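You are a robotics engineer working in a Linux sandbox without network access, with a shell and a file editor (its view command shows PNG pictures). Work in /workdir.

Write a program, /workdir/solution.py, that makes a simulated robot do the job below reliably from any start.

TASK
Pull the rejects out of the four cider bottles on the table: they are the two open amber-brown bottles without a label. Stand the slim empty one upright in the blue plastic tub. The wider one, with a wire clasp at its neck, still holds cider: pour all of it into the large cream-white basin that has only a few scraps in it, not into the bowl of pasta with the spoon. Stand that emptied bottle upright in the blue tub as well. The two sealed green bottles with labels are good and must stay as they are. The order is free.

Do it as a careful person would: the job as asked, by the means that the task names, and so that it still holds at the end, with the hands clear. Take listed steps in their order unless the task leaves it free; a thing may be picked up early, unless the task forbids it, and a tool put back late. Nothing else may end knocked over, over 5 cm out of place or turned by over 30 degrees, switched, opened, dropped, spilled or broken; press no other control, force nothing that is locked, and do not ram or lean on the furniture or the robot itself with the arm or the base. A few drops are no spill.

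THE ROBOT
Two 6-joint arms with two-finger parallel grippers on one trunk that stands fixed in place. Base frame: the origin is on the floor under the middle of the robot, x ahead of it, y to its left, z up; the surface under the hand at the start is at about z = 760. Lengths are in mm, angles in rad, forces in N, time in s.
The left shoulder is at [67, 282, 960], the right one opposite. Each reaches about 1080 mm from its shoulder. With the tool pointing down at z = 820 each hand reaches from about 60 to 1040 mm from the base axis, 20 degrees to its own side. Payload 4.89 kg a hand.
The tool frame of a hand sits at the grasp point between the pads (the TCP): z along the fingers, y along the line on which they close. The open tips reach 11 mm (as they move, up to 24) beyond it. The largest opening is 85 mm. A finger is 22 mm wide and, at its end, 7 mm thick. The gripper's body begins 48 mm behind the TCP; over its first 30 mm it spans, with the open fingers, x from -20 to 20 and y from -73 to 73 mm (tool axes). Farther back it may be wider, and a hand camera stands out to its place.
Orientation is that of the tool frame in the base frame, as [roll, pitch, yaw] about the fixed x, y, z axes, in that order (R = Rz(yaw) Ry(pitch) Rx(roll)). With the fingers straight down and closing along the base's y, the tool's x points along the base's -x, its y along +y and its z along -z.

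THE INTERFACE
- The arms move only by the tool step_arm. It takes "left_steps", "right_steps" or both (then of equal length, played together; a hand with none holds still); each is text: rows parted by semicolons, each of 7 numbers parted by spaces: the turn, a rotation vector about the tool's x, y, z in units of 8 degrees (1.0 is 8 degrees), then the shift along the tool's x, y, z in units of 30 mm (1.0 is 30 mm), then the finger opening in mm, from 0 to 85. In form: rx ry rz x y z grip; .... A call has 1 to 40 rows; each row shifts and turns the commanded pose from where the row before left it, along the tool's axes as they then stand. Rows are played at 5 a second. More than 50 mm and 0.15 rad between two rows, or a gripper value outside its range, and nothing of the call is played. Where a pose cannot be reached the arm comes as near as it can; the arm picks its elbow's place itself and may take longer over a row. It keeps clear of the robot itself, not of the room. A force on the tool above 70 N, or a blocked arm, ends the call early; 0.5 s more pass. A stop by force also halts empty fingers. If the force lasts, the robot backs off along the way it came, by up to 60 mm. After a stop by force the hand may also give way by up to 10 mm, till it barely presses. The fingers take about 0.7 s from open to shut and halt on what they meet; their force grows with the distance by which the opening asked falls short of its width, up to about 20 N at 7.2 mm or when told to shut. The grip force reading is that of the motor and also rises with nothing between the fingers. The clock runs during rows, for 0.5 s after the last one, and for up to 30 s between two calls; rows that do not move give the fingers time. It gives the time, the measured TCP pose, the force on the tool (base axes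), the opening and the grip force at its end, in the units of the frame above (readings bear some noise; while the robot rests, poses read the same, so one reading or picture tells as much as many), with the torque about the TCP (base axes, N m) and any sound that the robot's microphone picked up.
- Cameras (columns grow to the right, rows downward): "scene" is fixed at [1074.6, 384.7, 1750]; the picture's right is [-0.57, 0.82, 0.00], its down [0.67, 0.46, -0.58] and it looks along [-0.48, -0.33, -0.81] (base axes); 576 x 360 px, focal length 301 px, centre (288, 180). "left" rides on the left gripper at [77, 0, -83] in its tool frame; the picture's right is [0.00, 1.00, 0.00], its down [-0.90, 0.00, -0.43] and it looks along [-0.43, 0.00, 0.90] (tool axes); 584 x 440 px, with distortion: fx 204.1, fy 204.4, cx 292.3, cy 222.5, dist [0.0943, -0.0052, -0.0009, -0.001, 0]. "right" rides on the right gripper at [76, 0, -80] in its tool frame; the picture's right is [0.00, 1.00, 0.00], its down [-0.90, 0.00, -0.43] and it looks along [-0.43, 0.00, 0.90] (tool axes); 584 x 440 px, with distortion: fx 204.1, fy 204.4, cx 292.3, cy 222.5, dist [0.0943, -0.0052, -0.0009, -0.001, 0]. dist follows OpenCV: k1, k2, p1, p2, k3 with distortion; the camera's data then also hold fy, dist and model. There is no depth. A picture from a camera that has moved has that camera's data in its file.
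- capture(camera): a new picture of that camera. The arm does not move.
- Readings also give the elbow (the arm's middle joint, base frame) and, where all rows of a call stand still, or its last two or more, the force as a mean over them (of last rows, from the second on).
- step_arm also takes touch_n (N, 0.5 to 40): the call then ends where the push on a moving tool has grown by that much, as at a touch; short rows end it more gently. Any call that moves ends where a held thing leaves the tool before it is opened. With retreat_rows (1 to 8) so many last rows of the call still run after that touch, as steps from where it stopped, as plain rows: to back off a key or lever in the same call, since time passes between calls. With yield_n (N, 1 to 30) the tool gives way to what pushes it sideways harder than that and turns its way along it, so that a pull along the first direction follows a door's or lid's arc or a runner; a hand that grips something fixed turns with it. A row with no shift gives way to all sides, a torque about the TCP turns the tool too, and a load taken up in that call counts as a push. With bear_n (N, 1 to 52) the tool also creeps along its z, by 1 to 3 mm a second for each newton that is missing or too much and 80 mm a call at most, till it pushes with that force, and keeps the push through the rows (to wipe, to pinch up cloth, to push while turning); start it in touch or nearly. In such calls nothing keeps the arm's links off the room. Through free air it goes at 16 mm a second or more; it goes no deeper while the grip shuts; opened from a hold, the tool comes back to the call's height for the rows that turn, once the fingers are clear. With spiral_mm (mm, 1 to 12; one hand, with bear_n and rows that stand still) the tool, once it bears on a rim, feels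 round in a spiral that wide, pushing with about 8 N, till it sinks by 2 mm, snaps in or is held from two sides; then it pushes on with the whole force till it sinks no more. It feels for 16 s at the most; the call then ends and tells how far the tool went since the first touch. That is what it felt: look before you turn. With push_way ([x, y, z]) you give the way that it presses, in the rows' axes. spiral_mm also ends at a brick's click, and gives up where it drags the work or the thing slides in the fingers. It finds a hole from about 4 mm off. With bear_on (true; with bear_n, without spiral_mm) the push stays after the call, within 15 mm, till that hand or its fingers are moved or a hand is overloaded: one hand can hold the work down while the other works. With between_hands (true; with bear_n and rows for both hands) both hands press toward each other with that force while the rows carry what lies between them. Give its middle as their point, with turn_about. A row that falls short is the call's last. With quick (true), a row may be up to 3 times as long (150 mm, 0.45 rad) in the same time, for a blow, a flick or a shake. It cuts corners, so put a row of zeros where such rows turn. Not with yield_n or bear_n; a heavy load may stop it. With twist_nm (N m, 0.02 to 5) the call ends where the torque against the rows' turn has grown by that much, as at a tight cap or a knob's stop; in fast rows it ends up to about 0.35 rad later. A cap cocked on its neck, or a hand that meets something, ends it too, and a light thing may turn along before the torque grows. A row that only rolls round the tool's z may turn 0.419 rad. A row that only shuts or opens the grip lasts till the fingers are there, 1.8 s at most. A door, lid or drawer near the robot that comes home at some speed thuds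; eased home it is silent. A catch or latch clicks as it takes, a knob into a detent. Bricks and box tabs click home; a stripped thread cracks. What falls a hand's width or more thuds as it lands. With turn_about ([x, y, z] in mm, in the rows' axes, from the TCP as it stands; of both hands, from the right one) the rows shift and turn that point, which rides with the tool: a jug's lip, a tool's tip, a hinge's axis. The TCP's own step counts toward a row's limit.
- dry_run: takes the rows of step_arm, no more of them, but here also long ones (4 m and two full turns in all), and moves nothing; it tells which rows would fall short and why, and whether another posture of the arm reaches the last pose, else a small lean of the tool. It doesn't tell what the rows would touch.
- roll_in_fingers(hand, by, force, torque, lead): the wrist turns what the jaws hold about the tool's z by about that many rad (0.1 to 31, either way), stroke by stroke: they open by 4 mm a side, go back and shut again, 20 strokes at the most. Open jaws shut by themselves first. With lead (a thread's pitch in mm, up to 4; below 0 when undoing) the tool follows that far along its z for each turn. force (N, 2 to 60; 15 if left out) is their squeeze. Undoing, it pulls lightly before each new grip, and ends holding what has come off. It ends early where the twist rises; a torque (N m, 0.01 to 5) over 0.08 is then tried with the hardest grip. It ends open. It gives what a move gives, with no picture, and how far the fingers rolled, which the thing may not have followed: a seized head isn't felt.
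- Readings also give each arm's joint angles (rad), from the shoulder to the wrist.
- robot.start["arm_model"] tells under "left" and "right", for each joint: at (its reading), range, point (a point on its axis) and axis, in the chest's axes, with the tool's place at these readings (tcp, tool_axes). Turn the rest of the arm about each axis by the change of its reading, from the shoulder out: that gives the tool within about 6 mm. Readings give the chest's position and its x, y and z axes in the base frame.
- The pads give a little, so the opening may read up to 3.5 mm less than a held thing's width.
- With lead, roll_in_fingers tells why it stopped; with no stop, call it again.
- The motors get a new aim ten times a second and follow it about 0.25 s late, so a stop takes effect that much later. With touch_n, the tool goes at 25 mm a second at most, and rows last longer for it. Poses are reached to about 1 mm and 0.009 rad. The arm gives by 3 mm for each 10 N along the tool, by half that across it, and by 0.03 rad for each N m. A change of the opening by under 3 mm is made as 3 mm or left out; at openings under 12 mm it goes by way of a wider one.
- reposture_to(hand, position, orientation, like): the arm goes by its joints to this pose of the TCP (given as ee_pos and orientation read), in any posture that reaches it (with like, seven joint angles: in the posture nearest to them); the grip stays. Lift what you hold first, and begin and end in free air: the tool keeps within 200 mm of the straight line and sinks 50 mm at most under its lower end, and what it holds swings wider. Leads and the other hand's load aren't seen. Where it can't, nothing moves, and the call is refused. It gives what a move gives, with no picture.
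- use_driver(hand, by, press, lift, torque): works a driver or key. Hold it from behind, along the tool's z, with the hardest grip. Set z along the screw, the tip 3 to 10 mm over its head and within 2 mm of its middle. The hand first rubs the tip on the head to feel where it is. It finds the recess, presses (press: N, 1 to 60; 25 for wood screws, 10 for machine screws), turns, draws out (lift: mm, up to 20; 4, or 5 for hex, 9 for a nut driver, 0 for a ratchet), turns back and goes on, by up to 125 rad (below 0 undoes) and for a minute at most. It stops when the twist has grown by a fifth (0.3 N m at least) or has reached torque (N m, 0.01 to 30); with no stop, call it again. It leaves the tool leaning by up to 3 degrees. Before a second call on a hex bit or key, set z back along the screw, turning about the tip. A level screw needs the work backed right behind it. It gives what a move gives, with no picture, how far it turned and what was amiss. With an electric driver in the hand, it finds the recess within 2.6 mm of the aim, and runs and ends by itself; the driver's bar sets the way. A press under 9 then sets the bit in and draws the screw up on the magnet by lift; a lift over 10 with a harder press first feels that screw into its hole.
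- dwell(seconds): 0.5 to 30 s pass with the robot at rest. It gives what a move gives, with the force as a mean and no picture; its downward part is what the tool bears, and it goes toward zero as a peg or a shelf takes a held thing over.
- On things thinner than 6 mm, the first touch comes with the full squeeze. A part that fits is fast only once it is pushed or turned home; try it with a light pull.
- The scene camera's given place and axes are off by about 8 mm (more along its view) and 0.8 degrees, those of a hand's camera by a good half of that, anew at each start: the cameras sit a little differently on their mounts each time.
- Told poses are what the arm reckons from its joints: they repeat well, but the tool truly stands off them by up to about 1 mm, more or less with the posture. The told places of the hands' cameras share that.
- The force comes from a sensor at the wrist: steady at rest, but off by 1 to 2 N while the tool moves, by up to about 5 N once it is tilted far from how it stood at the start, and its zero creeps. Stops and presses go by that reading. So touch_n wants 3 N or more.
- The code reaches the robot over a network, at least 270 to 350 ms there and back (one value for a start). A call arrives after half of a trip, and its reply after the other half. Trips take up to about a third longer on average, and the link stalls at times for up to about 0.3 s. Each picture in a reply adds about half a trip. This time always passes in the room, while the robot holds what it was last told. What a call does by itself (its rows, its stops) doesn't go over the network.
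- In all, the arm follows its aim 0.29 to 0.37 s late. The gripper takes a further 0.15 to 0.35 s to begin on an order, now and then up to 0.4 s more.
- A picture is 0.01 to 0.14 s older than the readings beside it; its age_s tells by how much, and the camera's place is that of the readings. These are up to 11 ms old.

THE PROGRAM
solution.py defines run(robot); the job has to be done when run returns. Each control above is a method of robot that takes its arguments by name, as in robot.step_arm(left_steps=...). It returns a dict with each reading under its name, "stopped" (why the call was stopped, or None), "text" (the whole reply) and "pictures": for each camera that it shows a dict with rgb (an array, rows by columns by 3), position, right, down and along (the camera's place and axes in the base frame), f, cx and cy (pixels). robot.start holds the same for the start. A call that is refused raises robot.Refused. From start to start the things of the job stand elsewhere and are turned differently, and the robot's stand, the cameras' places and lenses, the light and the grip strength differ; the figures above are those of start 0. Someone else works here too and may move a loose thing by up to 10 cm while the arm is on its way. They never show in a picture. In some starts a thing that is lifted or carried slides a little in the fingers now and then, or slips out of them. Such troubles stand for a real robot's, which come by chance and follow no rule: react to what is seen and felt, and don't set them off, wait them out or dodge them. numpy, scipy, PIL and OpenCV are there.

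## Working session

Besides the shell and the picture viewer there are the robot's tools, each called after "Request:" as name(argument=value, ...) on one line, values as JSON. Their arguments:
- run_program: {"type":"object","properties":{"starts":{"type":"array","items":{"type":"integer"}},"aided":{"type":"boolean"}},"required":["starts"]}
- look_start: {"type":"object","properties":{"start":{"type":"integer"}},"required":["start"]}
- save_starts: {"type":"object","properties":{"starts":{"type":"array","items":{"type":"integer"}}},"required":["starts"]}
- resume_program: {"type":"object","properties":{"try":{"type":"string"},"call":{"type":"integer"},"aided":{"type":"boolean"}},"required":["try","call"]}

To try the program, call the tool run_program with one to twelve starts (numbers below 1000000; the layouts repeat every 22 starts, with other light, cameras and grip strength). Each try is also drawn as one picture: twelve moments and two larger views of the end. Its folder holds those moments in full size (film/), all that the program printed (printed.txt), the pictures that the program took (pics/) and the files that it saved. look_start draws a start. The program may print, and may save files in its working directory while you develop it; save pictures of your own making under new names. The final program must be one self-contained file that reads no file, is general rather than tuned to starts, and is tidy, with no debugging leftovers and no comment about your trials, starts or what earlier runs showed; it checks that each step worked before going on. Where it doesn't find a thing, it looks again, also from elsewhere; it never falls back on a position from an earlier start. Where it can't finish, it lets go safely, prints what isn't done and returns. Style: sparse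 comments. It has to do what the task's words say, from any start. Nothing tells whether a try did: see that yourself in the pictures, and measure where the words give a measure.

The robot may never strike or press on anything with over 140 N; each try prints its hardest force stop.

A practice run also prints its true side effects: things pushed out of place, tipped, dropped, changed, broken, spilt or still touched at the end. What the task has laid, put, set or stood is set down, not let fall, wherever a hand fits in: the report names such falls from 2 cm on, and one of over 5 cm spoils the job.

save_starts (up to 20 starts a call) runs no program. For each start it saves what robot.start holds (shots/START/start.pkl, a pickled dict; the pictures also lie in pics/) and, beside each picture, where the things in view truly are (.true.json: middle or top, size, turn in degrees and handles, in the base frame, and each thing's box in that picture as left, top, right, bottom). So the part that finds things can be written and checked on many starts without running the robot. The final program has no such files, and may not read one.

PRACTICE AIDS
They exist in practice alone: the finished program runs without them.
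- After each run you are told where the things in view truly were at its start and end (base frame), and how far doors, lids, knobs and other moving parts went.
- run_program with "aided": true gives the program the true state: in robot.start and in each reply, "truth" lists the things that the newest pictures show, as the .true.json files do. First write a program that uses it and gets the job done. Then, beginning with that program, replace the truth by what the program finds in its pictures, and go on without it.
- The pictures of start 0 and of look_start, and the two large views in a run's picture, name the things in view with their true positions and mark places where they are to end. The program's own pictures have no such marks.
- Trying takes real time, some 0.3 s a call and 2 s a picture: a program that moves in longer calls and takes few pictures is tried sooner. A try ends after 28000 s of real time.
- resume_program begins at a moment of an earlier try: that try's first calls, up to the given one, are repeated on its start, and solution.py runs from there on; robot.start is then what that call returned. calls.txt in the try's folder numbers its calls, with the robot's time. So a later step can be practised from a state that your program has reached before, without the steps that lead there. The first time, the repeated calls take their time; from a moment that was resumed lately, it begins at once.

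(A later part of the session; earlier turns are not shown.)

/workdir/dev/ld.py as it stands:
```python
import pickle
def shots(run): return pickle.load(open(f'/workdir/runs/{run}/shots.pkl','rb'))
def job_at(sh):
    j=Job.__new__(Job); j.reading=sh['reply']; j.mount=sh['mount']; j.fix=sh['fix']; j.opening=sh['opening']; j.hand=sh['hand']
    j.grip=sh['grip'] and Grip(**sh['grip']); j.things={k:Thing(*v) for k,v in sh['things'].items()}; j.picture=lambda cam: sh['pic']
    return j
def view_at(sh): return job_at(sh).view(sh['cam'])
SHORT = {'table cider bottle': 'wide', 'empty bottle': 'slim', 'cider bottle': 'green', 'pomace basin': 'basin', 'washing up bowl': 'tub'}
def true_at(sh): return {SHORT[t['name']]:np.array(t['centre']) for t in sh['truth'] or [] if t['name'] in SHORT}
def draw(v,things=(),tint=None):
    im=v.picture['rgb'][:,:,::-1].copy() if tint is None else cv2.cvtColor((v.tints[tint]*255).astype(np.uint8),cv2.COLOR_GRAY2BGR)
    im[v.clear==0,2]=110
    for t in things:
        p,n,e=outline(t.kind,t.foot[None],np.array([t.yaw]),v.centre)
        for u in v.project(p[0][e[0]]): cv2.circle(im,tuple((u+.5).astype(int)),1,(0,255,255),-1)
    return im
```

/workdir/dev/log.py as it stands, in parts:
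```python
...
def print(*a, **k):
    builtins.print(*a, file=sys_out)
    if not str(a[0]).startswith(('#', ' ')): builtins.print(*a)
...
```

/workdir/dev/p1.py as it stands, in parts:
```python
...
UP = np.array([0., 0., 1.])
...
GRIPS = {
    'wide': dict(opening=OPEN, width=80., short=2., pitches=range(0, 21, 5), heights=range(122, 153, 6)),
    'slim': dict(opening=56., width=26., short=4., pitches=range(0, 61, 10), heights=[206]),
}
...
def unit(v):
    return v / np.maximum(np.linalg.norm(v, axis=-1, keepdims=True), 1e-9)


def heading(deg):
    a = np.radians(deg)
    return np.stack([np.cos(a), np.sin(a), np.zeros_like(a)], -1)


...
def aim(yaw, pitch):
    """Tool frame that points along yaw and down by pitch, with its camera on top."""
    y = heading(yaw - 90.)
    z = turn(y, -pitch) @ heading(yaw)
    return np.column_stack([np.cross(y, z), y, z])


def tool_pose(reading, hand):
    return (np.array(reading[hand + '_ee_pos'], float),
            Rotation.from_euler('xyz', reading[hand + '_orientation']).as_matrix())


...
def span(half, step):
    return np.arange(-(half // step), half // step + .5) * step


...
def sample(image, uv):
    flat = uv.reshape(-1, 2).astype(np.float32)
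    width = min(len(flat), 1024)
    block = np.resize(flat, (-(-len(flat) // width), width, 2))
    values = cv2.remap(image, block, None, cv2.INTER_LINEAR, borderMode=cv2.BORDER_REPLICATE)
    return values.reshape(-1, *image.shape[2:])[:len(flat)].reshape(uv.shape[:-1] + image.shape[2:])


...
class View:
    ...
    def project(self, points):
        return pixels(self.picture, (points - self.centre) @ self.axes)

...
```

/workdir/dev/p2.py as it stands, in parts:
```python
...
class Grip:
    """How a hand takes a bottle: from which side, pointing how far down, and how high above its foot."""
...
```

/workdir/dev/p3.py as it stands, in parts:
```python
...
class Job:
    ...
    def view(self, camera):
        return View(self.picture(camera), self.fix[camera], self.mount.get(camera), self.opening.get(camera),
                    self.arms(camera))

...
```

```bash
cd /workdir; cat dev/t13.py; cat dev/hold_data.py; cat dev/lg.sh; cat dev/log.py
```

```text
exec(open('p1.py').read()+open('p2.py').read()+open('p3.py').read()+open('ld.py').read())
import sys,time
RINGS = {'wide': dict(height=220., radius=17., half_arc=50., bright=1, sway=14.),
         'slim': dict(height=238., radius=11.7, half_arc=180., bright=-1, sway=5.)}
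def slide(grip, pose, view, gap=3., soft=.25):
    ring, (p, R) = RINGS[grip.kind], pose
    frame = R @ aim(0., grip.pitch).T
    shifts = np.array(list(product(span(ring['sway'], 1.25), span(3, 1), np.arange(8., -45, -.7))))
    out = heading(180 + np.linspace(-1, 1, 31) * ring['half_arc'])
    middle = shifts + (GRIPS[grip.kind]['short'], 0, ring['height'] - grip.height)
    points = p + (middle[:, None] + ring['radius'] * out) @ frame.T
    across = gap * unit(np.cross(np.cross(UP, out) @ frame.T, points - view.centre))
    red = view.image[..., 0]
    on, *sides = (ring['bright'] * sample(red, view.project(points + s * across)) for s in (0, 1, -1))
    score = np.tanh((on - np.maximum(*sides)) / soft).mean(1)
    b=np.argmax(score); far=abs(shifts[:,2]-shifts[b,2])>9
    return -shifts[b, 2], score[b], score[far].max(), shifts[b,:2]
if __name__=='__main__':
  for kind in ('wide','slim'):
    E=[]
    for d in pickle.load(open('holds.pkl','rb')):
        if d['kind']!=kind: continue
        s=d['s']; g=Grip(**s['grip']); v=view_at(s); t=time.time()
        m,sc,sc2,xy=slide(g,tool_pose(s['reply'],s['hand']),v)
        E.append((m-(d['h']-g.height),sc,sc2))
        if abs(E[-1][0])>3.5 or sc-sc2<.15: print(kind,d['run'],f"p{g.pitch:.0f} true {d['h']-g.height:.0f} got {m:.0f} score {sc:.2f} next {sc2:.2f} xy {xy} tilt {d['tilt']} {time.time()-t:.2f}s")
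    E=np.array(E); print(kind,len(E),'err mean %.1f sd %.1f; score min %.2f med %.2f; next max %.2f'%(E[:,0].mean(),E[:,0].std(),E[:,1].min(),np.median(E[:,1]),E[:,2].max()))
exec(open('p1.py').read()+open('p2.py').read()+open('p3.py').read()+open('ld.py').read())
import glob
D=[]
for r in sorted(glob.glob('/workdir/runs/012*/shots.pkl')+glob.glob('/workdir/runs/019*/shots.pkl')+glob.glob('/workdir/runs/02*/shots.pkl')):
    n=r.split('/')[-2]; S=shots(n)
    for s in S:
        if s['grip'] and s['cam']==s['hand'] and s['truth']:
            g=Grip(**s['grip']); p,R=tool_pose(s['reply'],s['hand']); T=true_at(s); ax=aim(0.,g.pitch).T@UP
            if g.kind not in T: continue
            h=SHAPES[g.kind][-1,0]/2-(R.T@(T[g.kind]-p))@ax
            D.append(dict(run=n,s=s,h=h,kind=g.kind,tilt=[t['tilt'] for t in s['truth'] if SHORT.get(t['name'])==g.kind][0]))
pickle.dump(D,open('holds.pkl','wb')); print(len(D))
ims=[]
for d in D:
    if d['kind']=='slim' and d['run'][:3]=='019':
        im=cv2.resize(d['s']['pic']['rgb'][170:340,222:362,::-1],None,fx=1.1,fy=1.1).copy(); cv2.putText(im,f"{d['run'][9:]} p{d['s']['grip']['pitch']:.0f} h{d['h']:.0f}",(2,180),0,.5,(0,255,255),2); ims.append(im)
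while len(ims)%12: ims.append(ims[0]*0)
cv2.imwrite('/workdir/pics/z.png',np.vstack([np.hstack(ims[i:i+12]) for i in range(0,len(ims),12)]))
#!/bin/sh
# brief log
grep -vE "shot|fits|there|dwell" /workdir/runs/$1/log.txt | sed -E 's/np.float64\(([-0-9]+)[.0-9]*\)/\1/g; s/ T=\[[^]]*\]//; s/step_ //' | cut -c1-${2:-170}


# ---- dev logging
import pickle, time, traceback, inspect
_run = run
import builtins
sys_out = open('log.txt', 'w')
def print(*a, **k):
    builtins.print(*a, file=sys_out)
    if not str(a[0]).startswith(('#', ' ')): builtins.print(*a)
SHORT = {'table cider bottle': 'wide', 'empty bottle': 'slim', 'cider bottle': 'green', 'pomace basin': 'basin', 'washing up bowl': 'tub'}
class Spy:
    def __init__(self, robot):
        self.r = robot; self.start = robot.start; self.Refused = robot.Refused; self.shots = []; self.last = robot.start; self.job = None; self.n = 0; self.seen = {}
    def __getattr__(self, name):
        def call(**kw):
            r = getattr(self.r, name)(**kw); self.n += 1
            who = '<'.join([f.function for f in inspect.stack()[1:6] if f.function not in ('play', 'go', 'picture', 'view', 'work', 'run', 'look_round', '<listcomp>')][:2])
            j = self.job; h = j.hand or 'right'
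            if name == 'capture':
                cam = kw['camera']
                self.shots.append(dict(tag=f'{self.n} {who}', cam=cam, pic=r['pictures'][cam], reply={k: v for k, v in self.last.items() if k != 'pictures'}, truth=r.get('truth'),
                    things={k: (t.kind, t.foot, t.yaw, t.score) for k, t in j.things.items()}, fix=dict(j.fix), mount=j.mount, opening=dict(j.opening), hand=j.hand, grip=j.grip and dict(j.grip.__dict__)))
                print(f'#{self.n} shot {len(self.shots) - 1} {cam} {who}')
            else:
                self.last = r
                print(f"#{self.n} t={r['time']:.1f} {name[:5]} {who} {h[0]} p={r[h + '_ee_pos']} F={r[h + '_ft_force']} T={r[h + '_ft_torque']} w={r[h + '_grip_width']} {r[h + '_finger_force']}", (r['stopped'] or '')[:75], [l for l in r['text'].splitlines() if 'sound' in l or 'heard' in l] or '')
            for t in r.get('truth') or []:
                k = SHORT.get(t['name'])
                if k and k != 'green':
                    c = np.array(t['centre'])
                    if j.grip and j.grip.kind == k:
                        p, R = tool_pose(self.last, h); ax = aim(0., j.grip.pitch).T @ UP
                        d = R.T @ (c - p) - (SHAPES[k][-1, 0] / 2 - j.grip.height) * ax
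                        s = f"held off {(d / 3).round() * 3 + 0} tilt off {round((t['tilt'] - np.degrees(np.arccos((R @ ax)[2].clip(-1,1)))) / 2) * 2}"
                    else: s = f"{t['centre']} yaw {t['yaw']} tilt {t['tilt']}"
                    if self.seen.get(k) != s: print('      TRUE', k, s)
                    self.seen[k] = s
            return r
        return call
def _wrap(name, show):
    f = getattr(Job, name)
    def g(self, *a, **k):
        try: return f(self, *a, **k)
        finally: show(self, *a)
    g.__name__ = name
    setattr(Job, name, g)
def _things(self, *a): print('   things', ' '.join(f'{k}({t.foot[0]:.0f},{t.foot[1]:.0f}' + (f',{t.yaw:.0f}d' if t.yaw else '') + f' {t.score:.2f})' for k, t in self.things.items()))
_wrap('first_look', _things); _wrap('look_for', _things)
_f = Job.look_round
_sm = sameness
_same = []
def sameness(thing, pairs):
    v = _sm(thing, pairs); _same.append(f'{thing.kind[:2]} {v:.2f}'); return v
def look_round(self):
    _same.clear(); views, m = _f(self); print('   fits', ' '.join(f'{k[:2]} {fit(t, views):.2f}' for k, t in self.things.items()), '| same', *_same)
    if m: _things(self)
    return views, m
Job.look_round = look_round
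_it = is_there
def is_there(b, v):
    uv = v.project(b.foot + np.outer(np.linspace(110, 225, 24), UP)); seen = sample(v.clear, uv)
    print('   there', b.foot.round(1), 'core %.2f edges %.2f' % ((seen * sample(v.tints['amber'], uv)).sum() / (seen.sum() + 1e-6), fit(b, [v], True))); return _it(b, v)
_wrap('close_in', lambda self, g: print('   grip', g, self.things[g.kind].foot.round(1)))
_wrap('pour', lambda self, w: print('   poured', round(self.poured, 2), w[1:]))
_init = Job.__init__
def _init2(self, robot): _init(self, robot); robot.job = self
Job.__init__ = _init2
def run(robot):
    spy = Spy(robot); t = time.time()
    try: _run(spy)
    except Exception: traceback.print_exc(file=__import__('sys').stdout)
    finally: pickle.dump(spy.shots, open('shots.pkl', 'wb'))
    print('real %.0f' % (time.time() - t))
    sys_out.flush()
```

```bash
cd /workdir/dev; cat > t14.py <<'EOF'
exec(open('p1.py').read()+open('p2.py').read()+open('p3.py').read()+open('ld.py').read())
import sys,time
def slide(grip, pose, view, ring, gap=3., soft=.25):
    p, R = pose
    frame = R @ aim(0., grip.pitch).T
    shifts = np.array(list(product(span(ring['sway'], 1.25), span(ring['lat'], 1), np.arange(8., -45, -.7))))
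    out = heading(180 + np.linspace(-1, 1, 31) * ring['half_arc'])
    middle = shifts + (GRIPS[grip.kind]['short'] + ring.get('off',0), 0, ring['height'] - grip.height)
    points = p + (middle[:, None] + ring['radius'] * out) @ frame.T
    across = gap * unit(np.cross(np.cross(UP, out) @ frame.T, points - view.centre))
    red = view.image[..., 0]
    on, *sides = (ring['bright'] * sample(red, view.project(points + s * across)) for s in (0, 1, -1))
    score = np.tanh((on - np.maximum(*sides)) / soft).mean(1)
    b=np.argmax(score); far=abs(shifts[:,2]-shifts[b,2])>9
    return -shifts[b, 2], score[b], score[far].max(), shifts[b,:2]
D=pickle.load(open('holds.pkl','rb'))
for d in D: d['v']=view_at(d['s'])
if __name__=='__main__':
  for kind,rings in (('wide',[dict(height=220., radius=17., half_arc=50., bright=1, sway=s, lat=3) for s in (0.1,2.5,5)]),
                     ('slim',[dict(height=238., radius=r, half_arc=a, bright=-1, sway=s, lat=2) for s in (0.1,2.5) for r in (11,11.7,12.4) for a in (90,180)])):
   for ring in rings:
    E=[]
    for d in D:
        if d['kind']!=kind: continue
        s=d['s']; g=Grip(**s['grip'])
        m,sc,sc2,xy=slide(g,tool_pose(s['reply'],s['hand']),d['v'],ring)
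        E.append((d['h']-g.height,m,sc,sc2))
    E=np.array(E); ok=E[:,2]>(.6 if kind=='wide' else -1); e=(E[:,1]-E[:,0])[ok]
    print(kind,ring,len(E),ok.sum(),'err mean %.1f sd %.1f max %.1f min %.1f; score min %.2f med %.2f'%(e.mean(),e.std(),e.max(),e.min(),E[:,2].min(),np.median(E[:,2])), 'missed', E[~ok,0].round())
EOF
python3 t14.py; python3 - <<'EOF'
import pickle,collections
D=pickle.load(open('/workdir/dev/holds.pkl','rb')) if False else None
EOF
```

```text
wide {'height': 220.0, 'radius': 17.0, 'half_arc': 50.0, 'bright': 1, 'sway': 0.1, 'lat': 3} 62 57 err mean -0.6 sd 3.1 max 9.8 min -5.9; score min 0.07 med 0.93 missed [ 0. 30.  0. 23.  0.]
wide {'height': 220.0, 'radius': 17.0, 'half_arc': 50.0, 'bright': 1, 'sway': 2.5, 'lat': 3} 62 58 err mean 0.4 sd 2.8 max 9.4 min -5.9; score min 0.09 med 0.97 missed [30.  0. 23.  0.]
wide {'height': 220.0, 'radius': 17.0, 'half_arc': 50.0, 'bright': 1, 'sway': 5, 'lat': 3} 62 60 err mean 1.2 sd 2.9 max 10.1 min -5.9; score min 0.09 med 0.98 missed [0. 0.]
slim {'height': 238.0, 'radius': 11, 'half_arc': 90, 'bright': -1, 'sway': 0.1, 'lat': 2} 52 52 err mean -1.0 sd 8.0 max 13.6 min -29.2; score min 0.11 med 0.45 missed []
slim {'height': 238.0, 'radius': 11, 'half_arc': 180, 'bright': -1, 'sway': 0.1, 'lat': 2} 52 52 err mean 0.2 sd 9.6 max 42.3 min -22.7; score min -0.01 med 0.29 missed []
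slim {'height': 238.0, 'radius': 11.7, 'half_arc': 90, 'bright': -1, 'sway': 0.1, 'lat': 2} 52 52 err mean -1.3 sd 7.1 max 12.9 min -29.9; score min 0.15 med 0.45 missed []
slim {'height': 238.0, 'radius': 11.7, 'half_arc': 180, 'bright': -1, 'sway': 0.1, 'lat': 2} 52 52 err mean -0.7 sd 4.6 max 8.7 min -17.3; score min 0.02 med 0.40 missed []
slim {'height': 238.0, 'radius': 12.4, 'half_arc': 90, 'bright': -1, 'sway': 0.1, 'lat': 2} 52 52 err mean -1.1 sd 5.8 max 12.2 min -30.6; score min 0.07 med 0.48 missed []
slim {'height': 238.0, 'radius': 12.4, 'half_arc': 180, 'bright': -1, 'sway': 0.1, 'lat': 2} 52 52 err mean 0.3 sd 5.2 max 21.8 min -24.5; score min -0.01 med 0.37 missed []
slim {'height': 238.0, 'radius': 11, 'half_arc': 90, 'bright': -1, 'sway': 2.5, 'lat': 2} 52 52 err mean -1.7 sd 7.5 max 12.2 min -27.8; score min 0.11 med 0.49 missed []
slim {'height': 238.0, 'radius': 11, 'half_arc': 180, 'bright': -1, 'sway': 2.5, 'lat': 2} 52 52 err mean -2.1 sd 5.3 max 16.4 min -19.4; score min 0.05 med 0.37 missed []
slim {'height': 238.0, 'radius': 11.7, 'half_arc': 90, 'bright': -1, 'sway': 2.5, 'lat': 2} 52 52 err mean -2.3 sd 7.4 max 10.8 min -28.5; score min 0.19 med 0.48 missed []
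slim {'height': 238.0, 'radius': 11.7, 'half_arc': 180, 'bright': -1, 'sway': 2.5, 'lat': 2} 52 52 err mean -1.2 sd 4.2 max 8.1 min -15.9; score min 0.04 med 0.43 missed []
slim {'height': 238.0, 'radius': 12.4, 'half_arc': 90, 'bright': -1, 'sway': 2.5, 'lat': 2} 52 52 err mean -1.4 sd 5.9 max 10.1 min -31.3; score min 0.11 med 0.51 missed []
slim {'height': 238.0, 'radius': 12.4, 'half_arc': 180, 'bright': -1, 'sway': 2.5, 'lat': 2} 52 52 err mean 1.5 sd 5.7 max 22.2 min -23.1; score min -0.00 med 0.42 missed []
```

View /workdir/pics/z.png

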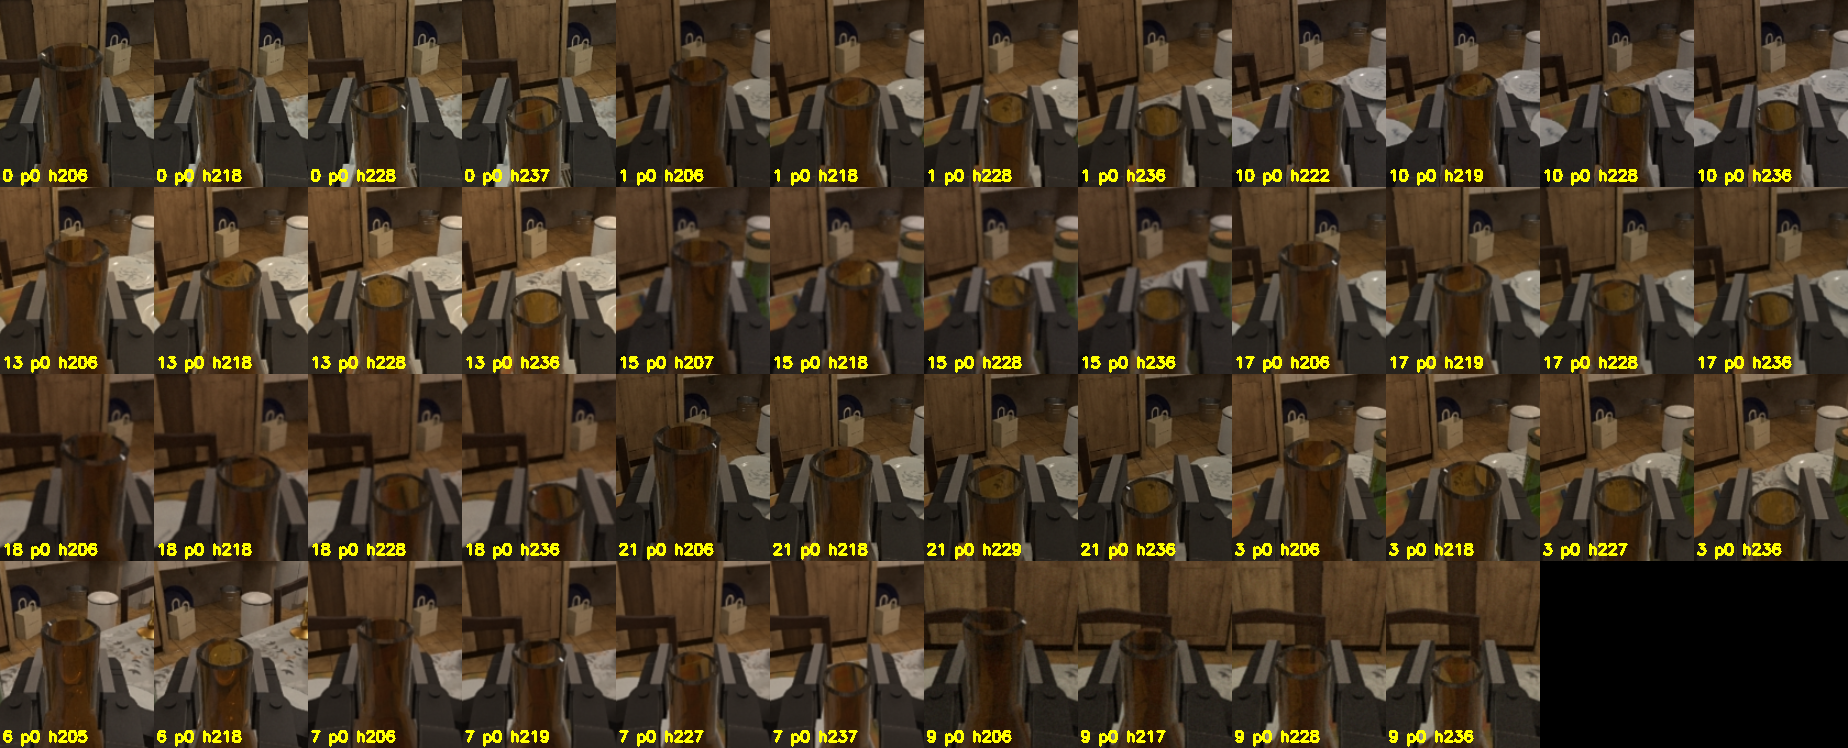

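```bash
cd /workdir/dev; cat > t15.py <<'EOF'
exec(open('p1.py').read()+open('p2.py').read()+open('p3.py').read()+open('ld.py').read())
import sys,time
D=pickle.load(open('holds.pkl','rb'))
for d in D: d['v']=view_at(d['s'])
def slide(grip, pose, view, ring):
    p, R = pose
    frame = R @ aim(0., grip.pitch).T
    shifts = np.array(list(product(span(ring['sway'], 1.25), span(ring['lat'], 1), np.arange(8., -45, -1))))
    out = heading(180 + np.linspace(-1, 1, 31) * ring['half_arc'])
    middle = shifts + (GRIPS[grip.kind]['short'], 0, ring['height'] - grip.height)
    points = p + (middle[:, None] + ring['radius'] * out) @ frame.T
    across = ring['gap'] * unit(np.cross(np.cross(UP, out) @ frame.T, points - view.centre))
    red = view.image @ np.float32(ring['mix'])
    on, *sides = (sample(red, view.project(points + s * across)) for s in (0, 1, -1))
    if ring['mode']=='min': score = np.tanh((on - np.maximum(*sides)) / ring['soft']).mean(1)
    else: score = sum(np.tanh((on - s) / ring['soft']).mean(1) for s in sides)/2
    b=np.argmax(score); far=abs(shifts[:,2]-shifts[b,2])>9
    return -shifts[b, 2], score[b], score[far].max(), shifts[b,:2]
def ev(kind,ring):
    E=[]
    for d in D:
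        if d['kind']!=kind: continue
        s=d['s']; g=Grip(**s['grip'])
        m,sc,sc2,xy=slide(g,tool_pose(s['reply'],s['hand']),d['v'],ring)
        E.append((d['h']-g.height,m,sc,sc2))
    return np.array(E)
if __name__=='__main__':
  res=[]
  for mix,gap,soft,mode,arc,r in product([(-1,0,0),(-1,0,.5),(-1,0,1),(-.5,-.5,.7)],(1.6,2.3,3.),(.06,.15),('min','sum'),(180,),(11.7,)):
    ring=dict(height=238.,radius=r,half_arc=arc,sway=2.5,lat=2,mix=mix,gap=gap,soft=soft,mode=mode)
    E=ev('slim',ring); e=E[:,1]-E[:,0]
    print(mix,gap,soft,mode,arc,r,'mean %.1f sd %.1f max %.1f min %.1f; score min %.2f med %.2f margin min %.2f med %.2f'%(e.mean(),e.std(),e.max(),e.min(),E[:,2].min(),np.median(E[:,2]),(E[:,2]-E[:,3]).min(),np.median(E[:,2]-E[:,3])),flush=True)
EOF
time python3 t15.py | sort -k12,12
```

```text
(-0.5, -0.5, 0.7) 2.3 0.06 min 180 11.7 mean -1.5 sd 1.9 max 5.9 min -4.7; score min 0.04 med 0.51 margin min 0.07 med 0.51
(-0.5, -0.5, 0.7) 2.3 0.06 sum 180 11.7 mean -1.3 sd 1.9 max 5.9 min -4.7; score min 0.41 med 0.71 margin min 0.06 med 0.40
(-0.5, -0.5, 0.7) 3.0 0.15 sum 180 11.7 mean -1.3 sd 1.9 max 4.9 min -4.7; score min 0.33 med 0.66 margin min 0.00 med 0.35
(-1, 0, 0) 1.6 0.06 min 180 11.7 mean 1.6 sd 10.0 max 41.9 min -4.7; score min -0.08 med 0.44 margin min 0.00 med 0.47
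(-1, 0, 1) 2.3 0.15 min 180 11.7 mean -3.3 sd 10.1 max 27.3 min -30.6; score min -0.11 med 0.18 margin min 0.00 med 0.25
(-0.5, -0.5, 0.7) 2.3 0.15 sum 180 11.7 mean -1.4 sd 2.0 max 5.9 min -4.7; score min 0.32 med 0.61 margin min 0.06 med 0.35
(-0.5, -0.5, 0.7) 1.6 0.15 sum 180 11.7 mean -1.4 sd 2.1 max 5.4 min -4.7; score min 0.23 med 0.54 margin min 0.01 med 0.32
(-1, 0, 0.5) 2.3 0.15 sum 180 11.7 mean -1.2 sd 2.1 max 5.9 min -4.7; score min 0.29 med 0.71 margin min 0.03 med 0.42
(-0.5, -0.5, 0.7) 2.3 0.15 min 180 11.7 mean -1.9 sd 2.2 max 5.9 min -11.6; score min 0.02 med 0.40 margin min 0.04 med 0.41
(-1, 0, 0.5) 2.3 0.06 min 180 11.7 mean -1.1 sd 2.3 max 6.3 min -4.7; score min 0.04 med 0.63 margin min 0.00 med 0.57
(-1, 0, 0.5) 2.3 0.06 sum 180 11.7 mean -0.9 sd 2.3 max 5.9 min -4.7; score min 0.36 med 0.77 margin min 0.06 med 0.42
(-1, 0, 0) 1.6 0.15 sum 180 11.7 mean -0.7 sd 2.4 max 7.3 min -5.5; score min 0.24 med 0.65 margin min 0.01 med 0.36
(-1, 0, 0) 2.3 0.15 sum 180 11.7 mean -0.6 sd 2.4 max 8.3 min -5.5; score min 0.27 med 0.68 margin min 0.02 med 0.34
(-1, 0, 0.5) 1.6 0.15 sum 180 11.7 mean -1.2 sd 2.4 max 8.9 min -4.7; score min 0.22 med 0.65 margin min 0.01 med 0.40
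(-1, 0, 1) 1.6 0.06 sum 180 11.7 mean -1.3 sd 2.4 max 7.3 min -5.7; score min 0.29 med 0.53 margin min 0.00 med 0.25
(-0.5, -0.5, 0.7) 1.6 0.06 sum 180 11.7 mean -1.2 sd 2.5 max 8.9 min -4.7; score min 0.31 med 0.66 margin min 0.02 med 0.39
(-1, 0, 0.5) 1.6 0.06 sum 180 11.7 mean -1.0 sd 2.5 max 8.9 min -4.7; score min 0.28 med 0.75 margin min 0.00 med 0.42
(-0.5, -0.5, 0.7) 3.0 0.15 min 180 11.7 mean -1.7 sd 3.0 max 4.9 min -18.0; score min 0.11 med 0.45 margin min 0.00 med 0.44
(-1, 0, 0.5) 3.0 0.15 sum 180 11.7 mean -1.4 sd 3.0 max 4.9 min -17.0; score min 0.34 med 0.72 margin min 0.00 med 0.40
(-0.5, -0.5, 0.7) 3.0 0.06 sum 180 11.7 mean -1.6 sd 3.1 max 4.9 min -19.0; score min 0.44 med 0.74 margin min 0.06 med 0.40
(-1, 0, 0.5) 3.0 0.06 sum 180 11.7 mean -1.4 sd 3.1 max 4.9 min -18.0; score min 0.43 med 0.79 margin min 0.02 med 0.41
(-0.5, -0.5, 0.7) 3.0 0.06 min 180 11.7 mean -1.6 sd 3.2 max 4.9 min -19.0; score min 0.19 med 0.56 margin min 0.05 med 0.57
(-1, 0, 0.5) 1.6 0.06 min 180 11.7 mean -1.9 sd 3.2 max 4.9 min -20.7; score min -0.04 med 0.54 margin min 0.01 med 0.57
(-1, 0, 0.5) 1.6 0.15 min 180 11.7 mean -1.9 sd 3.2 max 4.9 min -20.7; score min -0.02 med 0.48 margin min 0.00 med 0.47
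(-1, 0, 0) 2.3 0.06 sum 180 11.7 mean -0.9 sd 3.4 max 5.9 min -20.7; score min 0.31 med 0.74 margin min 0.02 med 0.33
(-1, 0, 0) 1.6 0.06 sum 180 11.7 mean -1.5 sd 3.5 max 6.4 min -20.7; score min 0.28 med 0.70 margin min 0.02 med 0.38
(-1, 0, 0) 3.0 0.06 min 180 11.7 mean -0.5 sd 3.6 max 7.9 min -16.0; score min 0.10 med 0.53 margin min 0.02 med 0.36
(-1, 0, 0) 2.3 0.06 min 180 11.7 mean 0.0 sd 3.8 max 20.1 min -4.5; score min 0.07 med 0.52 margin min 0.02 med 0.40
(-1, 0, 0) 2.3 0.15 min 180 11.7 mean -0.1 sd 3.9 max 20.1 min -4.5; score min 0.03 med 0.44 margin min 0.00 med 0.36
(-1, 0, 0) 3.0 0.15 sum 180 11.7 mean -0.3 sd 4.2 max 16.9 min -16.0; score min 0.23 med 0.70 margin min 0.01 med 0.32
(-1, 0, 1) 1.6 0.15 sum 180 11.7 mean -1.1 sd 4.7 max 29.3 min -5.7; score min 0.27 med 0.45 margin min 0.04 med 0.24
(-1, 0, 1) 2.3 0.15 sum 180 11.7 mean -1.5 sd 4.7 max 28.3 min -6.3; score min 0.30 med 0.54 margin min 0.02 med 0.29
(-1, 0, 0) 3.0 0.15 min 180 11.7 mean -1.3 sd 5.0 max 8.3 min -24.8; score min 0.06 med 0.49 margin min 0.02 med 0.31
(-1, 0, 0.5) 3.0 0.06 min 180 11.7 mean -0.9 sd 5.1 max 28.3 min -18.0; score min 0.19 med 0.66 margin min 0.01 med 0.57
(-1, 0, 0.5) 3.0 0.15 min 180 11.7 mean -1.0 sd 5.1 max 29.3 min -17.0; score min 0.12 med 0.58 margin min 0.01 med 0.47
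(-1, 0, 0) 3.0 0.06 sum 180 11.7 mean 0.1 sd 5.4 max 29.9 min -16.0; score min 0.30 med 0.75 margin min 0.01 med 0.30
(-1, 0, 0.5) 2.3 0.15 min 180 11.7 mean -0.4 sd 5.8 max 27.3 min -4.7; score min 0.01 med 0.57 margin min 0.00 med 0.49
(-0.5, -0.5, 0.7) 1.6 0.06 min 180 11.7 mean -0.7 sd 6.4 max 42.9 min -4.7; score min -0.09 med 0.43 margin min 0.01 med 0.49
(-0.5, -0.5, 0.7) 1.6 0.15 min 180 11.7 mean -0.6 sd 6.6 max 42.9 min -4.7; score min -0.06 med 0.34 margin min 0.01 med 0.36
(-1, 0, 0) 1.6 0.15 min 180 11.7 mean 0.1 sd 6.8 max 36.9 min -7.3; score min -0.03 med 0.40 margin min 0.00 med 0.38
(-1, 0, 1) 2.3 0.06 sum 180 11.7 mean -1.3 sd 6.9 max 28.3 min -23.7; score min 0.28 med 0.57 margin min 0.00 med 0.28
(-1, 0, 1) 3.0 0.15 sum 180 11.7 mean -1.5 sd 7.0 max 29.3 min -24.7; score min 0.33 med 0.55 margin min 0.01 med 0.28
(-1, 0, 1) 3.0 0.06 sum 180 11.7 mean -1.5 sd 7.1 max 29.3 min -24.7; score min 0.37 med 0.58 margin min 0.01 med 0.27
(-1, 0, 1) 3.0 0.15 min 180 11.7 mean -3.2 sd 8.4 max 29.3 min -25.3; score min -0.06 med 0.17 margin min 0.01 med 0.24
(-1, 0, 1) 1.6 0.15 min 180 11.7 mean -6.3 sd 8.8 max 4.9 min -28.6; score min -0.11 med 0.15 margin min 0.01 med 0.19
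(-1, 0, 1) 2.3 0.06 min 180 11.7 mean -3.0 sd 9.1 max 28.3 min -24.3; score min -0.16 med 0.19 margin min 0.00 med 0.28
(-1, 0, 1) 3.0 0.06 min 180 11.7 mean -3.8 sd 9.1 max 29.3 min -24.5; score min -0.07 med 0.19 margin min 0.01 med 0.27
(-1, 0, 1) 1.6 0.06 min 180 11.7 mean -6.1 sd 9.4 max 10.3 min -32.0; score min -0.20 med 0.14 margin min 0.02 med 0.23
real	0m28.748s
user	0m27.530s
sys	0m1.353s
```

```bash
cd /workdir/dev; cat > t16.py <<'EOF'
exec(open('t15.py').read().split("if __name__")[0])
for mix,gap,soft,mode,sway,arc in product([(1,0,0),(0,0,1),(-.5,-.5,.7)],(2.3,3.),(.1,.3),('min','sum'),(2.5,),(50,80)):
    ring=dict(height=220.,radius=17.,half_arc=arc,sway=sway,lat=2,mix=mix,gap=gap,soft=soft,mode=mode)
    E=ev('wide',ring); e=E[:,1]-E[:,0]; good=abs(e)<11
    print(mix,gap,soft,mode,arc,'n good',good.sum(),'mean %.1f sd %.1f max %.1f min %.1f; good score min %.2f p10 %.2f; bad score max %.2f'%(e[good].mean(),e[good].std(),e[good].max(),e[good].min(),E[good,2].min(),np.percentile(E[good,2],10),E[~good,2].max() if (~good).any() else 0), E[~good,:2].round().tolist(),flush=True)
ims=[]
for d in D:
    if d['kind']=='wide':
        g=Grip(**d['s']['grip'])
        im=cv2.resize(d['s']['pic']['rgb'][0:260,192:392,::-1],None,fx=.72,fy=.72).copy(); cv2.putText(im,f"{d['run'][9:]} p{g.pitch:.0f} {g.height:.0f}+{d['h']-g.height:.0f}",(2,180),0,.45,(0,255,255),1); ims.append(im)
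while len(ims)%13: ims.append(ims[0]*0)
cv2.imwrite('/workdir/pics/z.png',np.vstack([np.hstack(ims[i:i+13]) for i in range(0,len(ims),13)]))
EOF
time python3 t16.py
```

```text
(1, 0, 0) 2.3 0.1 min 50 n good 60 mean -0.1 sd 2.9 max 8.5 min -9.4; good score min 0.59 p10 0.81; bad score max 0.21 [[0.0, 44.0], [0.0, 15.0]]
(1, 0, 0) 2.3 0.1 min 80 n good 61 mean -0.0 sd 2.5 max 8.5 min -7.4; good score min 0.13 p10 0.55; bad score max 0.13 [[0.0, 12.0]]
(1, 0, 0) 2.3 0.1 sum 50 n good 61 mean -0.1 sd 2.9 max 8.5 min -9.4; good score min 0.51 p10 0.89; bad score max 0.35 [[0.0, 44.0]]
(1, 0, 0) 2.3 0.1 sum 80 n good 61 mean 0.0 sd 2.5 max 8.5 min -7.4; good score min 0.55 p10 0.74; bad score max 0.45 [[0.0, 23.0]]
(1, 0, 0) 2.3 0.3 min 50 n good 60 mean 0.1 sd 2.7 max 8.5 min -6.4; good score min 0.59 p10 0.74; bad score max 0.09 [[0.0, 44.0], [0.0, 15.0]]
(1, 0, 0) 2.3 0.3 min 80 n good 60 mean -0.0 sd 2.5 max 8.5 min -7.4; good score min 0.21 p10 0.52; bad score max 0.11 [[0.0, 13.0], [0.0, 12.0]]
(1, 0, 0) 2.3 0.3 sum 50 n good 62 mean 0.3 sd 2.8 max 9.0 min -6.4; good score min 0.23 p10 0.83; bad score max 0.00 []
(1, 0, 0) 2.3 0.3 sum 80 n good 61 mean -0.0 sd 2.4 max 8.5 min -6.4; good score min 0.44 p10 0.71; bad score max 0.37 [[0.0, 13.0]]
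(1, 0, 0) 3.0 0.1 min 50 n good 60 mean 0.2 sd 3.2 max 10.5 min -9.4; good score min 0.58 p10 0.74; bad score max 0.24 [[0.0, 44.0], [0.0, 44.0]]
(1, 0, 0) 3.0 0.1 min 80 n good 61 mean 0.2 sd 2.9 max 9.6 min -7.4; good score min 0.15 p10 0.55; bad score max 0.23 [[0.0, 13.0]]
(1, 0, 0) 3.0 0.1 sum 50 n good 61 mean 0.2 sd 3.2 max 10.5 min -9.4; good score min 0.52 p10 0.86; bad score max 0.40 [[0.0, 25.0]]
(1, 0, 0) 3.0 0.1 sum 80 n good 61 mean 0.1 sd 2.8 max 9.6 min -7.4; good score min 0.52 p10 0.76; bad score max 0.50 [[0.0, 13.0]]
(1, 0, 0) 3.0 0.3 min 50 n good 60 mean 0.3 sd 3.1 max 10.5 min -6.4; good score min 0.57 p10 0.69; bad score max 0.11 [[0.0, 13.0], [0.0, 44.0]]
(1, 0, 0) 3.0 0.3 min 80 n good 61 mean 0.0 sd 3.1 max 9.5 min -8.1; good score min 0.13 p10 0.52; bad score max 0.21 [[0.0, 13.0]]
(1, 0, 0) 3.0 0.3 sum 50 n good 61 mean 0.3 sd 3.1 max 10.5 min -6.4; good score min 0.44 p10 0.83; bad score max 0.26 [[0.0, 13.0]]
(1, 0, 0) 3.0 0.3 sum 80 n good 61 mean 0.1 sd 2.6 max 9.5 min -5.9; good score min 0.45 p10 0.72; bad score max 0.44 [[0.0, 13.0]]
(0, 0, 1) 2.3 0.1 min 50 n good 62 mean -0.3 sd 2.9 max 9.5 min -7.4; good score min 0.13 p10 0.81; bad score max 0.00 []
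(0, 0, 1) 2.3 0.1 min 80 n good 61 mean 0.0 sd 2.5 max 8.5 min -6.0; good score min 0.22 p10 0.59; bad score max 0.20 [[0.0, 13.0]]
(0, 0, 1) 2.3 0.1 sum 50 n good 62 mean -0.3 sd 2.9 max 9.5 min -7.4; good score min 0.44 p10 0.90; bad score max 0.00 []
(0, 0, 1) 2.3 0.1 sum 80 n good 61 mean -0.1 sd 2.6 max 8.5 min -7.0; good score min 0.46 p10 0.76; bad score max 0.49 [[0.0, 13.0]]
(0, 0, 1) 2.3 0.3 min 50 n good 62 mean 0.3 sd 2.7 max 8.5 min -4.4; good score min 0.09 p10 0.78; bad score max 0.00 []
(0, 0, 1) 2.3 0.3 min 80 n good 61 mean 0.1 sd 2.3 max 8.5 min -4.9; good score min 0.15 p10 0.54; bad score max 0.12 [[0.0, 14.0]]
(0, 0, 1) 2.3 0.3 sum 50 n good 62 mean 0.2 sd 2.6 max 8.5 min -4.4; good score min 0.31 p10 0.89; bad score max 0.00 []
(0, 0, 1) 2.3 0.3 sum 80 n good 61 mean 0.1 sd 2.4 max 8.5 min -5.9; good score min 0.40 p10 0.72; bad score max 0.37 [[0.0, 13.0]]
(0, 0, 1) 3.0 0.1 min 50 n good 61 mean -0.3 sd 3.0 max 9.5 min -7.4; good score min 0.17 p10 0.73; bad score max 0.17 [[0.0, 43.0]]
(0, 0, 1) 3.0 0.1 min 80 n good 61 mean 0.1 sd 3.0 max 9.6 min -7.4; good score min 0.11 p10 0.57; bad score max 0.21 [[0.0, 13.0]]
(0, 0, 1) 3.0 0.1 sum 50 n good 61 mean -0.3 sd 2.9 max 9.5 min -7.4; good score min 0.58 p10 0.87; bad score max 0.38 [[0.0, 14.0]]
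(0, 0, 1) 3.0 0.1 sum 80 n good 61 mean 0.1 sd 2.9 max 9.6 min -6.0; good score min 0.46 p10 0.76; bad score max 0.49 [[0.0, 13.0]]
(0, 0, 1) 3.0 0.3 min 50 n good 61 mean 0.2 sd 3.0 max 10.5 min -6.4; good score min 0.12 p10 0.69; bad score max 0.13 [[0.0, 14.0]]
(0, 0, 1) 3.0 0.3 min 80 n good 61 mean 0.3 sd 2.8 max 9.6 min -5.9; good score min 0.15 p10 0.51; bad score max 0.20 [[0.0, 13.0]]
(0, 0, 1) 3.0 0.3 sum 50 n good 61 mean 0.1 sd 3.0 max 10.5 min -6.4; good score min 0.55 p10 0.85; bad score max 0.30 [[0.0, 14.0]]
(0, 0, 1) 3.0 0.3 sum 80 n good 61 mean 0.2 sd 2.7 max 9.6 min -5.9; good score min 0.41 p10 0.74; bad score max 0.43 [[0.0, 13.0]]
(-0.5, -0.5, 0.7) 2.3 0.1 min 50 n good 45 mean 0.2 sd 4.2 max 9.9 min -9.4; good score min 0.01 p10 0.08; bad score max 0.55 [[16.0, 28.0], [7.0, 18.0], [29.0, -1.0], [22.0, -7.0], [22.0, -7.0], [30.0, 1.0], [31.0, -0.0], [30.0, 10.0], [0.0, 13.0], [30.0, 14.0], [23.0, 11.0], [29.0, -8.0], [25.0, -5.0], [30.0, -8.0], [0.0, 44.0], [22.0, 41.0], [31.0, 12.0]]
(-0.5, -0.5, 0.7) 2.3 0.1 min 80 n good 38 mean -0.8 sd 4.9 max 10.5 min -10.2; good score min 0.06 p10 0.15; bad score max 0.38 [[4.0, 15.0], [7.0, -5.0], [12.0, -1.0], [22.0, -0.0], [29.0, -1.0], [12.0, -0.0], [22.0, -7.0], [30.0, -2.0], [22.0, -7.0], [30.0, 1.0], [-0.0, 16.0], [31.0, -0.0], [0.0, 18.0], [30.0, -1.0], [0.0, 19.0], [30.0, 15.0], [23.0, 5.0], [29.0, -8.0], [12.0, -8.0], [25.0, -4.0], [30.0, -8.0], [0.0, 43.0], [22.0, 41.0], [31.0, 11.0]]
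(-0.5, -0.5, 0.7) 2.3 0.1 sum 50 n good 47 mean 0.5 sd 4.5 max 10.2 min -10.9; good score min 0.29 p10 0.37; bad score max 0.69 [[16.0, 28.0], [29.0, -1.0], [22.0, -8.0], [30.0, -7.0], [22.0, -7.0], [30.0, 1.0], [31.0, -0.0], [30.0, 9.0], [0.0, 14.0], [23.0, 10.0], [29.0, -8.0], [25.0, -5.0], [30.0, -8.0], [0.0, 44.0], [31.0, 11.0]]
(-0.5, -0.5, 0.7) 2.3 0.1 sum 80 n good 42 mean -1.2 sd 3.9 max 5.1 min -10.2; good score min 0.32 p10 0.39; bad score max 0.57 [[16.0, 28.0], [1.0, 24.0], [7.0, -5.0], [22.0, -0.0], [29.0, -1.0], [22.0, -7.0], [30.0, -6.0], [12.0, -8.0], [22.0, -7.0], [11.0, -1.0], [31.0, -0.0], [0.0, 17.0], [30.0, -1.0], [30.0, 4.0], [23.0, 5.0], [29.0, -8.0], [25.0, -4.0], [30.0, -8.0], [0.0, 43.0], [22.0, 2.0]]
(-0.5, -0.5, 0.7) 2.3 0.3 min 50 n good 46 mean -0.4 sd 4.4 max 9.9 min -9.5; good score min -0.00 p10 0.05; bad score max 0.31 [[16.0, 29.0], [7.0, 18.0], [22.0, -7.0], [22.0, -7.0], [30.0, 1.0], [22.0, -1.0], [22.0, 9.0], [30.0, 9.0], [0.0, 14.0], [30.0, 14.0], [23.0, 11.0], [29.0, -8.0], [25.0, -5.0], [30.0, -8.0], [0.0, 44.0], [31.0, 12.0]]
(-0.5, -0.5, 0.7) 2.3 0.3 min 80 n good 37 mean -1.4 sd 5.1 max 10.9 min -10.2; good score min 0.02 p10 0.08; bad score max 0.22 [[16.0, 29.0], [1.0, 24.0], [4.0, 15.0], [7.0, -5.0], [12.0, -1.0], [22.0, -0.0], [29.0, -1.0], [22.0, -7.0], [30.0, 18.0], [22.0, -7.0], [30.0, 1.0], [12.0, -5.0], [11.0, -1.0], [31.0, 16.0], [30.0, -1.0], [0.0, 14.0], [30.0, 15.0], [23.0, -6.0], [29.0, -8.0], [12.0, -8.0], [25.0, -4.0], [30.0, -8.0], [0.0, 43.0], [22.0, 2.0], [31.0, 12.0]]
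(-0.5, -0.5, 0.7) 2.3 0.3 sum 50 n good 45 mean 0.0 sd 4.2 max 10.2 min -10.9; good score min 0.15 p10 0.22; bad score max 0.46 [[16.0, 29.0], [29.0, -1.0], [22.0, -8.0], [30.0, -1.0], [12.0, -8.0], [22.0, -7.0], [30.0, 1.0], [22.0, -0.0], [31.0, -0.0], [30.0, 9.0], [0.0, 14.0], [23.0, 10.0], [29.0, -8.0], [25.0, -5.0], [30.0, -8.0], [0.0, 44.0], [31.0, 12.0]]
(-0.5, -0.5, 0.7) 2.3 0.3 sum 80 n good 40 mean -1.3 sd 4.7 max 10.9 min -10.8; good score min 0.19 p10 0.23; bad score max 0.37 [[16.0, 29.0], [1.0, 24.0], [22.0, -0.0], [29.0, -1.0], [22.0, -7.0], [30.0, -6.0], [12.0, -8.0], [22.0, -7.0], [30.0, 1.0], [11.0, -1.0], [31.0, -0.0], [22.0, 11.0], [30.0, 11.0], [0.0, 14.0], [22.0, 4.0], [30.0, 4.0], [23.0, 10.0], [29.0, -7.0], [30.0, -8.0], [0.0, 12.0], [22.0, 2.0], [31.0, 12.0]]
(-0.5, -0.5, 0.7) 3.0 0.1 min 50 n good 49 mean -0.5 sd 5.0 max 10.9 min -10.8; good score min 0.06 p10 0.08; bad score max 0.52 [[16.0, 28.0], [-0.0, 22.0], [22.0, -7.0], [22.0, -7.0], [30.0, 16.0], [22.0, 9.0], [30.0, 9.0], [0.0, 14.0], [30.0, 15.0], [23.0, 10.0], [29.0, -7.0], [25.0, -4.0], [0.0, 43.0]]
(-0.5, -0.5, 0.7) 3.0 0.1 min 80 n good 39 mean -0.8 sd 5.3 max 10.9 min -10.4; good score min 0.09 p10 0.16; bad score max 0.36 [[19.0, 34.0], [1.0, 25.0], [7.0, -5.0], [29.0, -1.0], [22.0, -7.0], [30.0, -6.0], [26.0, -5.0], [12.0, -8.0], [22.0, -7.0], [30.0, 17.0], [12.0, -5.0], [31.0, -0.0], [22.0, -1.0], [30.0, -1.0], [0.0, 14.0], [30.0, 15.0], [23.0, 10.0], [29.0, -8.0], [25.0, -4.0], [30.0, -8.0], [0.0, 43.0], [22.0, 40.0], [31.0, 11.0]]
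(-0.5, -0.5, 0.7) 3.0 0.1 sum 50 n good 49 mean 0.1 sd 5.1 max 10.9 min -10.9; good score min 0.32 p10 0.36; bad score max 0.61 [[22.0, -7.0], [30.0, -6.0], [22.0, -7.0], [30.0, 1.0], [31.0, -0.0], [22.0, 9.0], [30.0, 9.0], [0.0, 20.0], [23.0, 10.0], [29.0, -7.0], [25.0, -4.0], [30.0, -1.0], [0.0, 43.0]]
(-0.5, -0.5, 0.7) 3.0 0.1 sum 80 n good 44 mean -0.6 sd 5.2 max 10.9 min -10.4; good score min 0.30 p10 0.41; bad score max 0.54 [[1.0, 24.0], [7.0, -5.0], [29.0, -1.0], [22.0, -7.0], [30.0, -6.0], [12.0, -8.0], [22.0, -7.0], [30.0, 16.0], [11.0, -1.0], [31.0, -0.0], [30.0, -1.0], [0.0, 14.0], [30.0, 15.0], [23.0, 10.0], [29.0, -8.0], [25.0, -3.0], [30.0, 1.0], [0.0, 43.0]]
(-0.5, -0.5, 0.7) 3.0 0.3 min 50 n good 48 mean -0.7 sd 4.8 max 9.9 min -10.8; good score min 0.01 p10 0.04; bad score max 0.31 [[16.0, 29.0], [22.0, -7.0], [22.0, -7.0], [30.0, 16.0], [-0.0, 15.0], [22.0, 9.0], [30.0, 9.0], [0.0, 14.0], [30.0, 15.0], [23.0, 10.0], [29.0, -7.0], [25.0, -4.0], [30.0, -8.0], [0.0, 43.0]]
(-0.5, -0.5, 0.7) 3.0 0.3 min 80 n good 39 mean -0.8 sd 5.7 max 10.9 min -10.5; good score min 0.06 p10 0.09; bad score max 0.19 [[1.0, 25.0], [4.0, 26.0], [7.0, -5.0], [12.0, -0.0], [22.0, -7.0], [30.0, -2.0], [12.0, -8.0], [22.0, -7.0], [30.0, 17.0], [12.0, -5.0], [11.0, -1.0], [31.0, -0.0], [22.0, -1.0], [30.0, 9.0], [0.0, 14.0], [30.0, 15.0], [23.0, 10.0], [29.0, -7.0], [25.0, -4.0], [30.0, -8.0], [0.0, 43.0], [22.0, 2.0], [31.0, 11.0]]
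(-0.5, -0.5, 0.7) 3.0 0.3 sum 50 n good 46 mean -0.0 sd 4.5 max 9.9 min -10.9; good score min 0.15 p10 0.20; bad score max 0.43 [[16.0, 29.0], [7.0, 18.0], [22.0, -7.0], [30.0, -3.0], [12.0, -8.0], [22.0, -7.0], [31.0, 15.0], [22.0, 9.0], [30.0, 9.0], [0.0, 14.0], [23.0, 10.0], [29.0, -7.0], [25.0, -4.0], [30.0, -1.0], [0.0, 43.0], [31.0, 11.0]]
(-0.5, -0.5, 0.7) 3.0 0.3 sum 80 n good 41 mean -1.1 sd 4.9 max 10.9 min -10.4; good score min 0.18 p10 0.26; bad score max 0.35 [[16.0, 29.0], [1.0, 21.0], [7.0, -5.0], [29.0, -1.0], [22.0, -7.0], [30.0, -6.0], [12.0, -8.0], [22.0, -7.0], [30.0, 17.0], [11.0, -1.0], [31.0, -0.0], [30.0, -1.0], [0.0, 14.0], [30.0, 4.0], [23.0, 10.0], [29.0, -7.0], [25.0, -3.0], [30.0, -8.0], [0.0, 43.0], [22.0, 2.0], [31.0, 2.0]]
real	0m33.620s
user	0m32.439s
sys	0m1.341s
```

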